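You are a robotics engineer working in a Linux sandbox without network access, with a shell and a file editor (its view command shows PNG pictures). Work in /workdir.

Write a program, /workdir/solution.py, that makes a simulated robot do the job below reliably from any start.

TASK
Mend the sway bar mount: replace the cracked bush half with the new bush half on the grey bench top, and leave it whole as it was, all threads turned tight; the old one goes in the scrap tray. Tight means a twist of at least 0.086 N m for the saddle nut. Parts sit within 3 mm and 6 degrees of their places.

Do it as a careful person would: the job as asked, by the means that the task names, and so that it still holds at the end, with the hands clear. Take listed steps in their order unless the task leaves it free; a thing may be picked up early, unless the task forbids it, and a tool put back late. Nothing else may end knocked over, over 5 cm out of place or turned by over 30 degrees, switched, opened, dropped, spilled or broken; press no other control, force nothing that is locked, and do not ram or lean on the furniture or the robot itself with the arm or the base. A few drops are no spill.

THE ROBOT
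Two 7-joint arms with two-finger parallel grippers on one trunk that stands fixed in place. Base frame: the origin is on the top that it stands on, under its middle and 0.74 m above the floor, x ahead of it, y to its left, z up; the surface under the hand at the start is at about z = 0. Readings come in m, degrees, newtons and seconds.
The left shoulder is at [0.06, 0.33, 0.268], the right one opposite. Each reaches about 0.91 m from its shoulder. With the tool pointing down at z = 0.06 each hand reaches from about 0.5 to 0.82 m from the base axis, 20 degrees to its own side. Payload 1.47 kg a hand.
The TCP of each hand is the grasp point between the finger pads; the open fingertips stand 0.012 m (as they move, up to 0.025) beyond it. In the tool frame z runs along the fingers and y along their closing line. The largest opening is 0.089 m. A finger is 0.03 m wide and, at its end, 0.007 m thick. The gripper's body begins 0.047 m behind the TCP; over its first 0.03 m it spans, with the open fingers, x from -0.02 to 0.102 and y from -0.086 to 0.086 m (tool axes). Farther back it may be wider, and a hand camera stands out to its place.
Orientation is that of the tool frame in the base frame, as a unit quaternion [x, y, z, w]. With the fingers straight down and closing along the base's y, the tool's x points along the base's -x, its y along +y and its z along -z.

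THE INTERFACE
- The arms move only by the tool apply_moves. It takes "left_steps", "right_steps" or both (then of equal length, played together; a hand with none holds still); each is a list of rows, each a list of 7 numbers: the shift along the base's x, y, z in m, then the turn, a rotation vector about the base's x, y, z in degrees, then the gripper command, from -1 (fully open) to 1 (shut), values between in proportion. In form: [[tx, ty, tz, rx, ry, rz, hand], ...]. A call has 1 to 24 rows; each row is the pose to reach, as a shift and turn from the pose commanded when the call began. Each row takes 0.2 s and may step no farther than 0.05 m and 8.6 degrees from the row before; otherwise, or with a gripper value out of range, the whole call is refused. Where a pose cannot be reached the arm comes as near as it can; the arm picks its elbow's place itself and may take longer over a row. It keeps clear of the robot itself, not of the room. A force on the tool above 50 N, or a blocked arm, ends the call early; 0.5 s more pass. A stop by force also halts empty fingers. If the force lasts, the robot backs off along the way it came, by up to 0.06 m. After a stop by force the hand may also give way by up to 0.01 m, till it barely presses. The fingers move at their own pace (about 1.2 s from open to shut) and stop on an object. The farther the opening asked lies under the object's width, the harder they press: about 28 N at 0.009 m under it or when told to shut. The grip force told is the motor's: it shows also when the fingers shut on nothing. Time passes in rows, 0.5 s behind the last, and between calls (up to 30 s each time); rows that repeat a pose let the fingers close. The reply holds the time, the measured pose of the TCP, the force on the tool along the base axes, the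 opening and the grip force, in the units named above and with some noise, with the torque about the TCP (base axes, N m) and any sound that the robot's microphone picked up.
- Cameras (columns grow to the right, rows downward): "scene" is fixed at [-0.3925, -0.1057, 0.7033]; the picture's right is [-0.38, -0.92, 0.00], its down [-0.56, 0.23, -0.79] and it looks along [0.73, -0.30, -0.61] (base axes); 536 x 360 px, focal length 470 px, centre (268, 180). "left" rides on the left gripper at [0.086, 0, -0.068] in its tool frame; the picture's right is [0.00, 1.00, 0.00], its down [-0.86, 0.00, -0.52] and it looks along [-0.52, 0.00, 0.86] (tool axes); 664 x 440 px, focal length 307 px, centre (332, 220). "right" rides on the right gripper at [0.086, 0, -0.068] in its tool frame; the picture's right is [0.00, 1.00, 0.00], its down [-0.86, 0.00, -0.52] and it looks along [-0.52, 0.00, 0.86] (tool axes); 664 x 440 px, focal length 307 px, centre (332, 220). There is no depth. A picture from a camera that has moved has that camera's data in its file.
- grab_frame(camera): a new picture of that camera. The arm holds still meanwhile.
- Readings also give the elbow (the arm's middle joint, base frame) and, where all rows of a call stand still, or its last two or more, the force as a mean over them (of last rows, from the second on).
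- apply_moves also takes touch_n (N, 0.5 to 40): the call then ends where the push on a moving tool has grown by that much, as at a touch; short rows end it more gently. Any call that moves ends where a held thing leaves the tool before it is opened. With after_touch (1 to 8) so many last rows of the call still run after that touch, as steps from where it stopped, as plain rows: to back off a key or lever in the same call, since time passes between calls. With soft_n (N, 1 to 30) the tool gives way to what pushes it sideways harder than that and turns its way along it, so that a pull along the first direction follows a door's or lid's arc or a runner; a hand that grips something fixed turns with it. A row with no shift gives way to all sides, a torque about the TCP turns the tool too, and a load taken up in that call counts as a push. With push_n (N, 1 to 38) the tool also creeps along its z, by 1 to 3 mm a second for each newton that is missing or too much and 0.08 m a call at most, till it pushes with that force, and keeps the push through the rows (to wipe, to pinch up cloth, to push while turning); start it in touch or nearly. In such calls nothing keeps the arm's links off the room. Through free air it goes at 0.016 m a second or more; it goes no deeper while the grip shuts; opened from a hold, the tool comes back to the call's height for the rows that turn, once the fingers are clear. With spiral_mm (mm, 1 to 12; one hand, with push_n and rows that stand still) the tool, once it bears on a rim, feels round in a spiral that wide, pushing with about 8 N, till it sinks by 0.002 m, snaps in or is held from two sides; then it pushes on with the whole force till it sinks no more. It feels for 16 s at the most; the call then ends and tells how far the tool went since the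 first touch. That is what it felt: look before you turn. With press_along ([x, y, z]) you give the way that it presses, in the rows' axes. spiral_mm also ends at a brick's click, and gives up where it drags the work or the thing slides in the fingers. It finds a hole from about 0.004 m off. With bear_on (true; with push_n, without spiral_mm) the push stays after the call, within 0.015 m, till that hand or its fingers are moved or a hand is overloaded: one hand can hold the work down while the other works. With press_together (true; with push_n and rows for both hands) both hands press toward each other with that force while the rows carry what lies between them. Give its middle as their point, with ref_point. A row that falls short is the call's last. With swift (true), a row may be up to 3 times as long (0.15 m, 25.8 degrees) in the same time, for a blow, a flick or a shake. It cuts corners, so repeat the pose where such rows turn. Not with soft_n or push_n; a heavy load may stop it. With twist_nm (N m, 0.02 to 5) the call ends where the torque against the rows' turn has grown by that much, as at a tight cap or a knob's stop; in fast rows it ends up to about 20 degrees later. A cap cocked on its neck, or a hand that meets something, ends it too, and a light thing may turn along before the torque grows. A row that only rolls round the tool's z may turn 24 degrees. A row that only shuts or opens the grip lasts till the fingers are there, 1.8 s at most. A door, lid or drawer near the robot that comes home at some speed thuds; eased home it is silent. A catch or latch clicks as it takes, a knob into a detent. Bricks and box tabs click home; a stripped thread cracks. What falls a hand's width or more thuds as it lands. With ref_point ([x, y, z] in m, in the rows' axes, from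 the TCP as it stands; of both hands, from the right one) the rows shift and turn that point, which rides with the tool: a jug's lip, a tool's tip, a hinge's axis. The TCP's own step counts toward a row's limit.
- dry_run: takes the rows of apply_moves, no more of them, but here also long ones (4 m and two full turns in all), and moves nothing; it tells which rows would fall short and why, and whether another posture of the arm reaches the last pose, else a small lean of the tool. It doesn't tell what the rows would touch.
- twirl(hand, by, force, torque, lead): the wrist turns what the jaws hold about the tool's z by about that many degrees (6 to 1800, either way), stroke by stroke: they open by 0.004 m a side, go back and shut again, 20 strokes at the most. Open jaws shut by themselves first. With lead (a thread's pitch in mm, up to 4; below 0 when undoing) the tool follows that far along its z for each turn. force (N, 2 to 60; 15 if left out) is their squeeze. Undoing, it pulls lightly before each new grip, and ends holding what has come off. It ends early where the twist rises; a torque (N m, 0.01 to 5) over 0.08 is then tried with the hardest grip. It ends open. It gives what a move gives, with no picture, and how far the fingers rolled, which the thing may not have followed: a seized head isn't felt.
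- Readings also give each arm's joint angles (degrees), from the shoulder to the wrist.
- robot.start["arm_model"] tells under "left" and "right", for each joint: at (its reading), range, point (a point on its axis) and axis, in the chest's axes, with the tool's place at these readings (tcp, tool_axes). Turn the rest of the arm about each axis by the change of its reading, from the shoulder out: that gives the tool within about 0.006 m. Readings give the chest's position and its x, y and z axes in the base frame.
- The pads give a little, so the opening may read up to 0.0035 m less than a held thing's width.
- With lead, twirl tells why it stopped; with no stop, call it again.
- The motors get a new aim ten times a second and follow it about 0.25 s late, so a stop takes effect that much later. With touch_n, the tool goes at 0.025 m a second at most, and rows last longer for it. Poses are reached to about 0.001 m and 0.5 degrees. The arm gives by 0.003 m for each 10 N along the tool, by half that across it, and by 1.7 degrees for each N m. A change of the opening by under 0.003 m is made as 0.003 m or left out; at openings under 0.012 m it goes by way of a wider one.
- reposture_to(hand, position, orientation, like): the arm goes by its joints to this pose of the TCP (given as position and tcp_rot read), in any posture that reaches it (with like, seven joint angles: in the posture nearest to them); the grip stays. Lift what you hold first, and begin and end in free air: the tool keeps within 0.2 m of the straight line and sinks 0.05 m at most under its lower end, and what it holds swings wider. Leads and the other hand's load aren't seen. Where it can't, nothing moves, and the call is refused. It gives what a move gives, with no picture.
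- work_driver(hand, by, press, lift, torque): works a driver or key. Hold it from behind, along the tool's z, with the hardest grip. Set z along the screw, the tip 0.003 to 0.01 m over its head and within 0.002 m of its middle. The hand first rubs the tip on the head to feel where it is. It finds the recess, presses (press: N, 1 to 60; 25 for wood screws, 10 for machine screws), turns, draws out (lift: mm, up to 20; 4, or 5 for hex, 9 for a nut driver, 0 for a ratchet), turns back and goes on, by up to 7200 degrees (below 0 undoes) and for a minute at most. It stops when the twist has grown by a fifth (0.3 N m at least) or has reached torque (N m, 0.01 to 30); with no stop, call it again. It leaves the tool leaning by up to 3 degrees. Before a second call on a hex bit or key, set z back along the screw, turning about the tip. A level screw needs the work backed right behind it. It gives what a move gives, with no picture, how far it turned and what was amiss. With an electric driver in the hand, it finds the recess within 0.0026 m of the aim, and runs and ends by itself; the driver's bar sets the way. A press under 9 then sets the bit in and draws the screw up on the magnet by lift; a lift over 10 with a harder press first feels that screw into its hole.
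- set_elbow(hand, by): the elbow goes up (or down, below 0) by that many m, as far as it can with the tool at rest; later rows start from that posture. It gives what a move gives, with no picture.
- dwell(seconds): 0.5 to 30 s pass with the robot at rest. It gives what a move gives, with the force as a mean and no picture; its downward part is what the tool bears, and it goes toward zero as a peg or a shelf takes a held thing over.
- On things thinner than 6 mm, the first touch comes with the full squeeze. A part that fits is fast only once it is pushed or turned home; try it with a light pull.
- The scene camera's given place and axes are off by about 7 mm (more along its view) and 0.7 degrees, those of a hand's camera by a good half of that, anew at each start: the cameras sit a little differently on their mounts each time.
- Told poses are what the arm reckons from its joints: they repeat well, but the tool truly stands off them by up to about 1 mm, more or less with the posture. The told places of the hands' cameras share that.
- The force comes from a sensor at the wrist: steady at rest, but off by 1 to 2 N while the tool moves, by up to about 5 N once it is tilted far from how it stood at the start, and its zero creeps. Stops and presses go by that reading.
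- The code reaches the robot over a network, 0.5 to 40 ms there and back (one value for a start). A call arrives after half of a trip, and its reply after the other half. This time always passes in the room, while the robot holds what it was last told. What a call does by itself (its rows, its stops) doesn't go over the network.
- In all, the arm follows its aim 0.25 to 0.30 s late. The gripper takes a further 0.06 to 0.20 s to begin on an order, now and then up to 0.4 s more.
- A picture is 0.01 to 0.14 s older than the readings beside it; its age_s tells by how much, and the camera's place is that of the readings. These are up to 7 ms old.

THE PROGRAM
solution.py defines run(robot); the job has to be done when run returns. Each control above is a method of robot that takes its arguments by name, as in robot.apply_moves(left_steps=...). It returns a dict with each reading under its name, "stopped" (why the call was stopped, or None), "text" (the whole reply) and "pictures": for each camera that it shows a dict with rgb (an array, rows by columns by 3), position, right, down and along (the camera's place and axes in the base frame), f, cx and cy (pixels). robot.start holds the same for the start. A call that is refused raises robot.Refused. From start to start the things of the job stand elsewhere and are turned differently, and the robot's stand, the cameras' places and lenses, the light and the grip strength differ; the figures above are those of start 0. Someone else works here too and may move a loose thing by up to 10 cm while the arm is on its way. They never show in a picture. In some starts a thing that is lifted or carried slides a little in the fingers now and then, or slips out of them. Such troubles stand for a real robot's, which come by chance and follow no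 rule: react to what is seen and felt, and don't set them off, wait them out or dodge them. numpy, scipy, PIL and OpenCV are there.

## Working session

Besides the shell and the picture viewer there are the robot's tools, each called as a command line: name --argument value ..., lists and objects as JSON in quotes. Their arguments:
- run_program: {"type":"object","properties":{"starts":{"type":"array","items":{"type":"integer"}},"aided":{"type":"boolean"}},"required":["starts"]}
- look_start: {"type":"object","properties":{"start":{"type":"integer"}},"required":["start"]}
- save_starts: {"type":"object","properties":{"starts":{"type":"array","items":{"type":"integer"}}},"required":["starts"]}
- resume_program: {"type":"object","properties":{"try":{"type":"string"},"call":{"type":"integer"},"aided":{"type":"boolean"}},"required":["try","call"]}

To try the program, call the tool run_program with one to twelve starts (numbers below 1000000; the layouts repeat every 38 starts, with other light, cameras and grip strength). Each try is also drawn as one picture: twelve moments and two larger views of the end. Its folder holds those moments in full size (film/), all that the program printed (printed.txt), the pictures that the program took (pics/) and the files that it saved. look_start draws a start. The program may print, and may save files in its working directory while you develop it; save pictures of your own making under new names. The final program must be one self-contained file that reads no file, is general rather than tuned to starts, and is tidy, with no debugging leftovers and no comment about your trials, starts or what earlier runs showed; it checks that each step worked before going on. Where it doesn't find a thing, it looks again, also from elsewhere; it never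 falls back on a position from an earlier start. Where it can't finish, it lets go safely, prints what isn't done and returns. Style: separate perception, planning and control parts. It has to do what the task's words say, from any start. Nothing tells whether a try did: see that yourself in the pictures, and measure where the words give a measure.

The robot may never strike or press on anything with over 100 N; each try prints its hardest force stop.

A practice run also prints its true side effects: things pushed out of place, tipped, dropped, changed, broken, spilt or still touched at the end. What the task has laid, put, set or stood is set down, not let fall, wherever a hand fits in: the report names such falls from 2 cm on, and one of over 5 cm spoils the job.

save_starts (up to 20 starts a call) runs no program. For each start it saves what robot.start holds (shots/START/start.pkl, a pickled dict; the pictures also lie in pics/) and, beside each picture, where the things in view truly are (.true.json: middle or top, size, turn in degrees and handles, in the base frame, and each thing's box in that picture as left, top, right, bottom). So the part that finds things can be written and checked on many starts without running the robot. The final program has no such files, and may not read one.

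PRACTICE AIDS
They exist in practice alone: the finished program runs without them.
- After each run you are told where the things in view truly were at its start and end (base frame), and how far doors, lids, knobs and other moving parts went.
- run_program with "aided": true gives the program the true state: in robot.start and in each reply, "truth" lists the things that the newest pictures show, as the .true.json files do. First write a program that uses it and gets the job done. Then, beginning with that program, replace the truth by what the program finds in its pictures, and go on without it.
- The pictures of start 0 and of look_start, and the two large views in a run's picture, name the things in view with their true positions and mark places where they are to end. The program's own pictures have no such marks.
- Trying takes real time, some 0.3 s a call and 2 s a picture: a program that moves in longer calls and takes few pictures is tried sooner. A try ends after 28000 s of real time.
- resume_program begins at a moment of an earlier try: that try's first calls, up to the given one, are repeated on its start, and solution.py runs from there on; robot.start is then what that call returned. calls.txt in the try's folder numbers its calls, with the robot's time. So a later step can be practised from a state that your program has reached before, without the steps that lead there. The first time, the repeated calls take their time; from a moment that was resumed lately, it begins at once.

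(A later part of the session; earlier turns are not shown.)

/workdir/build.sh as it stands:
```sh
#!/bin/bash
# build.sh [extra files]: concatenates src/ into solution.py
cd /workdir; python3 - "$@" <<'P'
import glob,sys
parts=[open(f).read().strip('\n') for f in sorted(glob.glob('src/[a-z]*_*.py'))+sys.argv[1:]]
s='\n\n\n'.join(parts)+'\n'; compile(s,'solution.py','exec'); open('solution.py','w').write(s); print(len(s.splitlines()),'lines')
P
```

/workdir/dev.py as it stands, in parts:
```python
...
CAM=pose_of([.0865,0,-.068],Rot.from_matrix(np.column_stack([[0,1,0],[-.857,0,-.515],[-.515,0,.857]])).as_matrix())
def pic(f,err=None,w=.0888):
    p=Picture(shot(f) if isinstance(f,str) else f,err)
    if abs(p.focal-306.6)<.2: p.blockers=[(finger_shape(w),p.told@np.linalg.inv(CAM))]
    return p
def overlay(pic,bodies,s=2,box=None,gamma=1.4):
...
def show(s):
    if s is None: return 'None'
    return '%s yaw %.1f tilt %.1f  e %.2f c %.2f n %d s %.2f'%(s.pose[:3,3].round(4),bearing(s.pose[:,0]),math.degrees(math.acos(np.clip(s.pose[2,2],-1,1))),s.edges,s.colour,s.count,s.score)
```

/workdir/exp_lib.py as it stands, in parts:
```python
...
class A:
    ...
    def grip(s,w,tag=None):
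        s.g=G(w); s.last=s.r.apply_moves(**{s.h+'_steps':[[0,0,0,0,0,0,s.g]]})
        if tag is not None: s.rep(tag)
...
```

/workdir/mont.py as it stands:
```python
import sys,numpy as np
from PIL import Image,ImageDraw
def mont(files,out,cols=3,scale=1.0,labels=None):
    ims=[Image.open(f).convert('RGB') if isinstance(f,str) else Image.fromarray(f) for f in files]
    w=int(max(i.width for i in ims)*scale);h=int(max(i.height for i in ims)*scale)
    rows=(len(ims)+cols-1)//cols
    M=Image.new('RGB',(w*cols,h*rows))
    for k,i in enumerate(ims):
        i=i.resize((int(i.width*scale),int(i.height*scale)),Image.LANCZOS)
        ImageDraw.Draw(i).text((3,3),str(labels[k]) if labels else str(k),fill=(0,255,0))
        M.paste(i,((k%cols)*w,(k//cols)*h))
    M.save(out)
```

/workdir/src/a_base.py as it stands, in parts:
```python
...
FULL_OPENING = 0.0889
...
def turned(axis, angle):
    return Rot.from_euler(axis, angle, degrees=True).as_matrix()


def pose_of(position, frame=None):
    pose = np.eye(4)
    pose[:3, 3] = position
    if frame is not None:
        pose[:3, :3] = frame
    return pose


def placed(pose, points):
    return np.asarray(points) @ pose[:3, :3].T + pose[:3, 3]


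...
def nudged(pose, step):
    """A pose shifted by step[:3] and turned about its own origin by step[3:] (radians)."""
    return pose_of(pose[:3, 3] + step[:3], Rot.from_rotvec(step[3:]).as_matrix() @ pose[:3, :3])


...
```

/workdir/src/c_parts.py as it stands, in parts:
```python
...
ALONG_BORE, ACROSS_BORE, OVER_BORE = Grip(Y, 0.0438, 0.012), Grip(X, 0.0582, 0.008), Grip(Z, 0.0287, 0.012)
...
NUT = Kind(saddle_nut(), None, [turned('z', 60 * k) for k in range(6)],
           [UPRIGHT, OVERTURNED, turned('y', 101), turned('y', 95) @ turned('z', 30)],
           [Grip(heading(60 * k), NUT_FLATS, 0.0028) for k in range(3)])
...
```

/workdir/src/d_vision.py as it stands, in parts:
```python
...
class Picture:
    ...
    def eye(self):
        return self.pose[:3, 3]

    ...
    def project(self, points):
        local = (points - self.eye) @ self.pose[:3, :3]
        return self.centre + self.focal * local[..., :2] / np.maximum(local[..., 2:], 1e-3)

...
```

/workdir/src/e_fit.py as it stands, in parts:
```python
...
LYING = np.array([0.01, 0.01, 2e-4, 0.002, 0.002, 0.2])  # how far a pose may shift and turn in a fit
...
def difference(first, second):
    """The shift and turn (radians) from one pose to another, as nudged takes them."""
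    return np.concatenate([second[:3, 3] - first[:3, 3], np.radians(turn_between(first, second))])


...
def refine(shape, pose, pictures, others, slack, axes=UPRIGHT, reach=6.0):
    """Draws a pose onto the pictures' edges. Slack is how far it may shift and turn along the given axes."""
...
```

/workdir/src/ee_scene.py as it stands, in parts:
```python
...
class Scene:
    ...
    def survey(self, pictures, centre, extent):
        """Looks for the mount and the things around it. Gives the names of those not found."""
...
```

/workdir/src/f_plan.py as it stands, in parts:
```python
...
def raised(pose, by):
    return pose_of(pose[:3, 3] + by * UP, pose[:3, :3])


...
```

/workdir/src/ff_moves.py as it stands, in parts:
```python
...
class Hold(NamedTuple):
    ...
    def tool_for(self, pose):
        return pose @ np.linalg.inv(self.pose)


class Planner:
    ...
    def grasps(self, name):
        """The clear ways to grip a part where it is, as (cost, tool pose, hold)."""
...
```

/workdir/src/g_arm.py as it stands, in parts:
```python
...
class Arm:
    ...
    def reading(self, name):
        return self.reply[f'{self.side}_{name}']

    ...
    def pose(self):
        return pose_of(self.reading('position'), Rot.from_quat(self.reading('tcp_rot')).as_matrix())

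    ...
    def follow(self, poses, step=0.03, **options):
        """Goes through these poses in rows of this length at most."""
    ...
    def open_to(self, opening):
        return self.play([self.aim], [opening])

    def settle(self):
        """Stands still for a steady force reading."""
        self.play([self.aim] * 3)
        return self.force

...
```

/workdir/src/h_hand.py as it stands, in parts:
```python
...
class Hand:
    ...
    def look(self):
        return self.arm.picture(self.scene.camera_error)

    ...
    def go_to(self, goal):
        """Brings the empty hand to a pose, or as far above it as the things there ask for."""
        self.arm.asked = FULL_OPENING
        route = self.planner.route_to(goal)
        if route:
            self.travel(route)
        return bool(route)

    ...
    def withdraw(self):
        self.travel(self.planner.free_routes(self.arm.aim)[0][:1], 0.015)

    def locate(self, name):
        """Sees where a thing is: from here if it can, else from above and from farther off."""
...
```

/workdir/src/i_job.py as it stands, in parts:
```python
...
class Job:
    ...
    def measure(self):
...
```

run_program --starts '[0]'

```text
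start 0: the program ran to its end; ended at 130 s after 100 calls; force stops 0; side effects: none; picture: runs/018_start0/film.png
truly, at the start (base frame, m): bush half middle [0.204, -0.476, 0.014], turned 85.0 degrees; bar stub middle [0.212, -0.255, 0.048], turned -45.0 degrees; bush half middle [0.212, -0.255, 0.063], turned -45.0 degrees; saddle clamp middle [0.212, -0.255, 0.066], turned -45.0 degrees; saddle nut middle [0.165, -0.208, 0.061], turned -45.0 degrees; saddle nut middle [0.259, -0.301, 0.061], turned -45.0 degrees; cracked bush half middle [0.212, -0.255, 0.034], turned -45.0 degrees; tray top [0.422, -0.352, 0.004], turned 152.0 degrees; leaflet middle [0.404, -0.029, 0.133], turned -42.0 degrees; scrap tray middle [0.422, -0.352, 0.015], turned 152.0 degrees
truly, at the end (base frame, m): bush half middle [0.204, -0.477, 0.014], turned 86.0 degrees; bar stub middle [0.212, -0.255, 0.048], turned -45.0 degrees; bush half middle [0.212, -0.255, 0.063], turned -45.0 degrees; saddle clamp middle [0.212, -0.255, 0.066], turned -45.0 degrees; saddle nut middle [0.165, -0.208, 0.061], turned -45.0 degrees; saddle nut middle [0.259, -0.301, 0.061], turned -45.0 degrees; cracked bush half middle [0.212, -0.255, 0.034], turned -45.0 degrees; tray top [0.422, -0.352, 0.004], turned 152.0 degrees; scrap tray middle [0.422, -0.352, 0.015], turned 152.0 degrees; leaflet middle [0.404, -0.029, 0.133], turned -42.0 degrees
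0.003 0 done 0.0438 op 0.0305 25.7 [-0.06  0.43  1.73] [ 0.2041 -0.4768  0.0296] [ 0.2038 -0.4763  0.029 ]
   later 0.0305 [0.31 0.36 3.67]
   lifted 0.0305 [ 0.  -0.1 -0.6]
0.0015 0 done 0.0438 op 0.0305 26.3 [0.1  0.71 1.91] [ 0.204  -0.4761  0.0277] [ 0.2036 -0.4764  0.0274]
   later 0.0305 [0.75 0.4  3.68]
   lifted 0.0305 [ 0.   0.1 -0.5]
0 0 done 0.0438 op 0.0305 25.9 [-0.07  0.34  2.03] [ 0.2038 -0.477   0.0263] [ 0.2036 -0.4768  0.0259]
   later 0.0305 [ 0.54 -0.14  3.68]
   lifted 0.0305 [ 0.1  0.2 -0.5]
0 0.037 done 0.0438 op 0.0384 3.3 [-0.06  0.12  0.69] [ 0.2037 -0.4773  0.0255] [ 0.2038 -0.4768  0.0258]
   later 0.0384 [ 0.32 -0.14  1.26]
   lifted 0.0384 [-0.3  0.3 -0.4]
-0.001 0 done 0.0438 op 0.0305 25.2 [-0.01  0.25  0.59] [ 0.2044 -0.4765  0.025 ] [ 0.204  -0.4766  0.0247]
   later 0.0305 [0.   0.34 0.49]
   lifted 0.0305 [ 0.1  0.3 -0.1]
```

```bash
cd /workdir && ls runs/018_start0/pics | grep right.png | tr '\n' ' '; python3 - <<'E'
import cv2,numpy as np,glob
F=sorted(glob.glob('runs/018_start0/pics/*right.png'))[9:]
def c(f,s=2):
    im=cv2.imread(f); im=(255*(im/255)**(1/1.8)).astype('u1')
    return cv2.resize(im[200:400,232:432],None,fx=s,fy=s,interpolation=cv2.INTER_CUBIC)
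cv2.imwrite('/tmp/v.png',np.hstack([c(F[7]),c(F[8]),c(F[11])]))
E
```

```text
000_right.png 007_right.png 011_right.png 014_right.png 022_right.png 026_right.png 029_right.png 033_right.png 036_right.png 040_right.png 046_right.png 050_right.png 057_right.png 063_right.png 066_right.png 073_right.png 079_right.png 083_right.png 090_right.png 096_right.png 099_right.png 106_right.png 112_right.png 115_right.png 
```

View /tmp/v.png

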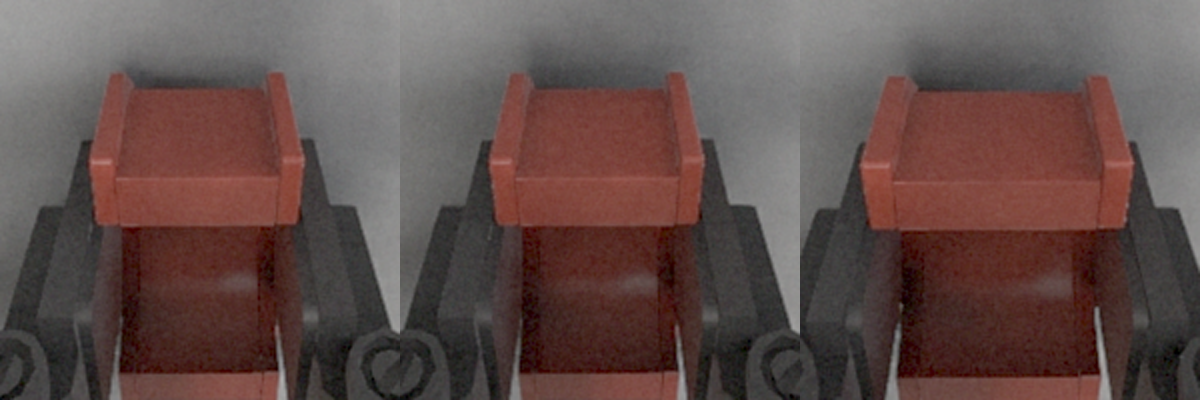

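```bash
cd /workdir; cat > exp1.py <<'E'
def run(robot):
    job=Job(robot); job.survey(); job.measure()
    hand,arm=job.hand,job.arm
    name='new half'
    for dz,ask in ((0.012,0),(0.012,0.05),(0.0,0)):
        arm.asked=FULL_OPENING
        cost,tool,hold=[g for g in job.planner.grasps(name) if g[2].grip is ACROSS_BORE and g[1][2,2]<-.99][0]
        hand.go_to(tool); hand.locate(name)
        tool=raised(hold.tool_for(job.scene.poses[name]),dz)
        arm.open_to(hold.gape)
        arm.follow([raised(tool,.03)]); o=arm.follow([tool],0.004,touch_n=6)
        arm.open_to(ask); print(dz,ask,o,hold.grip.width,'op',arm.opening,arm.reading('finger_force'),arm.force,arm.pose[:3,3].round(4),tool[:3,3].round(4))
        arm.follow([raised(tool,.01)],.003); arm.settle(); print('   lifted',arm.opening,arm.force); hand.look()
        arm.follow([tool],.003)
        arm.open_to(hold.gape); hand.withdraw()
E
./build.sh devnote.py exp1.py
cat > t7.py <<'E'
from dev import *
err=nudged(np.eye(4),np.array([0.9,-5.1,-2.2,5.6,0.2,0.2])/1000)
ims=[]
for n in (106,179):
    p=pic(f'runs/017_start0/pics/{n}_right.png',err,.017); p.tool=p.told@np.linalg.inv(CAM)
    g=p.tool@pose_of((0,0,.0255-.0028+.00625),turned('y',180)@turned('z',90))
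    axes=p.tool[:3,:3]
    for sl in (np.array([1e-3,5e-4,2e-4,.01,.02,.02]),np.array([1e-3,5e-4,1e-3,.01,.02,.02]),np.array([.006,5e-4,.004,.02,.2,.02])):
        s=refine(NUT.shape,g,[p],[],sl,axes,5.)
        print(n,show(s),(1000*difference(np.linalg.inv(p.tool)@g,np.linalg.inv(p.tool)@s.pose)).round(1))
        if sl[2]!=1e-3: ims.append(overlay(p,[(NUT.shape,s.pose)],5,(300,255,365,325)))
cv2.imwrite('/tmp/v.png',np.hstack(ims)[...,::-1])
E
python3 t7.py
```

```text
1765 lines
106 [ 0.2263 -0.1488  0.0218] yaw -79.8 tilt 0.3  e 0.61 c 0.61 n 71 s 0.61 [0.7 0.4 0.  1.6 8.4 3.2]
106 [ 0.2259 -0.1489  0.0213] yaw -79.8 tilt 0.3  e 0.63 c 0.63 n 71 s 0.63 [ 0.3  0.4  0.5  1.5 10.   3. ]
106 [ 0.2265 -0.1488  0.0209] yaw -79.7 tilt 5.1  e 0.76 c 0.76 n 71 s 0.76 [ 0.9  0.4  0.9  7.3 94.2  1.4]
179 [ 0.3189 -0.2407  0.0117] yaw -139.9 tilt 0.1  e 0.40 c 0.40 n 71 s 0.40 [ 0.3  0.3  0.   1.  -5.4  2. ]
179 [ 0.3189 -0.2406  0.0114] yaw -140.0 tilt 0.3  e 0.44 c 0.44 n 71 s 0.44 [ 0.1  0.3  0.4  0.4 -9.1  3.7]
179 [ 0.3194 -0.2412  0.0135] yaw -139.8 tilt 5.5  e 0.49 c 0.49 n 71 s 0.49 [  1.    0.3  -1.8   5.  -99.4   0.8]
```

run_program --starts '[0]'

```text
start 0: the program ran to its end; ended at 107 s after 73 calls; force stops 0; side effects: none; picture: runs/019_start0/film.png
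truly, at the start (base frame, m): bush half middle [0.204, -0.476, 0.014], turned 85.0 degrees; bar stub middle [0.212, -0.255, 0.048], turned -45.0 degrees; bush half middle [0.212, -0.255, 0.063], turned -45.0 degrees; saddle clamp middle [0.212, -0.255, 0.066], turned -45.0 degrees; saddle nut middle [0.165, -0.208, 0.061], turned -45.0 degrees; saddle nut middle [0.259, -0.301, 0.061], turned -45.0 degrees; cracked bush half middle [0.212, -0.255, 0.034], turned -45.0 degrees; tray top [0.422, -0.352, 0.004], turned 152.0 degrees; leaflet middle [0.404, -0.029, 0.133], turned -42.0 degrees; scrap tray middle [0.422, -0.352, 0.015], turned 152.0 degrees
truly, at the end (base frame, m): bush half middle [0.229, -0.544, 0.014], turned 82.0 degrees; bar stub middle [0.212, -0.255, 0.048], turned -45.0 degrees; bush half middle [0.212, -0.255, 0.063], turned -45.0 degrees; saddle clamp middle [0.212, -0.255, 0.066], turned -45.0 degrees; saddle nut middle [0.165, -0.208, 0.061], turned -45.0 degrees; saddle nut middle [0.259, -0.301, 0.061], turned -45.0 degrees; cracked bush half middle [0.212, -0.255, 0.034], turned -45.0 degrees; tray top [0.422, -0.352, 0.004], turned 152.0 degrees; scrap tray middle [0.422, -0.352, 0.015], turned 152.0 degrees; leaflet middle [0.404, -0.029, 0.133], turned -42.0 degrees
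0.012 0 done 0.0582 op 0.0409 24.0 [0.01 0.25 2.1 ] [ 0.2299 -0.5449  0.0408] [ 0.2294 -0.5451  0.0396]
   lifted 0.0403 [ 0.05  0.01 -0.5 ]
0.012 0.05 done 0.0582 op 0.0507 3.4 [-0.03  0.06  1.23] [ 0.2294 -0.545   0.04  ] [ 0.2289 -0.5447  0.0394]
   lifted 0.0507 [ 0.03  0.12 -0.63]
0.0 0 done 0.0582 op 0.042 23.4 [0.17 0.46 3.85] [ 0.2299 -0.5443  0.0294] [ 0.2289 -0.5445  0.0272]
   lifted 0.0412 [ 0.04  0.05 -0.51]
```

View /tmp/v.png

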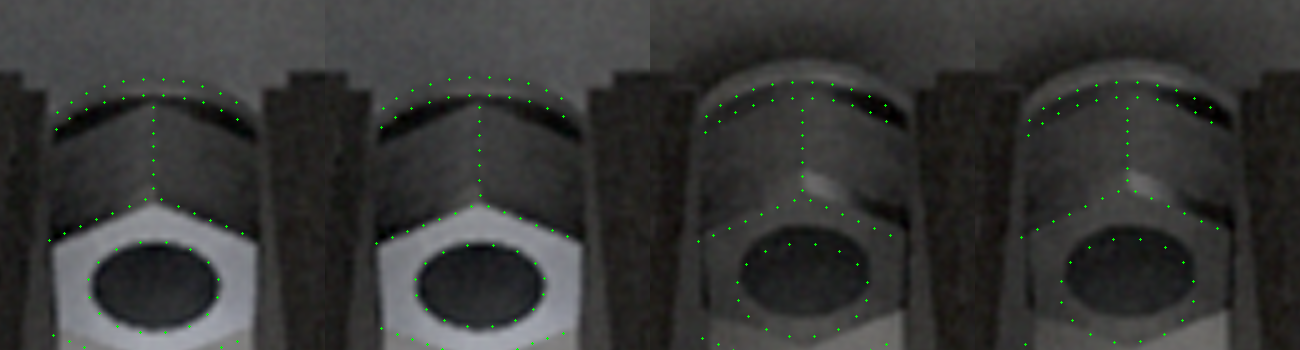

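```bash
cd /workdir; cat > t7.py <<'E'
from dev import *
err=nudged(np.eye(4),np.array([0.9,-5.1,-2.2,5.6,0.2,0.2])/1000)
ims=[]
for n,g in ((184,(.319,-.2407,0,40)),(115,(.2348,-.1476,0,41)),(120,(.2591,-.3012,.0537,-45)),(40,(.1657,-.2086,.0537,-45))):
    f=f'runs/017_start0/pics/{n:03d}_right.png'
    p=pic(f,err,.0888)
    s=refine(NUT.shape,pose_of(g[:3],turned('z',g[3])),[p],[],LYING)
    u,v=p.project(placed(s.pose,NUT.shape.middle)).astype(int); print(show(s))
    ims.append(np.vstack([overlay(p,[],6,(u-27,v-27,u+27,v+27),1.7),overlay(p,[(NUT.shape,s.pose)],6,(u-27,v-27,u+27,v+27),1.7)]))
cv2.imwrite('/tmp/v.png',np.hstack(ims)[...,::-1])
E
python3 t7.py
```

```text
[ 0.3189 -0.2407  0.    ] yaw 40.9 tilt 0.0  e 0.77 c 0.77 n 128 s 0.77
[ 0.2349 -0.148   0.    ] yaw 41.9 tilt 0.0  e 0.86 c 0.86 n 102 s 0.86
[ 0.2589 -0.3012  0.0537] yaw -46.2 tilt 0.0  e 0.75 c 0.75 n 127 s 0.75
[ 0.1656 -0.2083  0.0537] yaw -44.8 tilt 0.0  e 0.77 c 0.77 n 126 s 0.77
```

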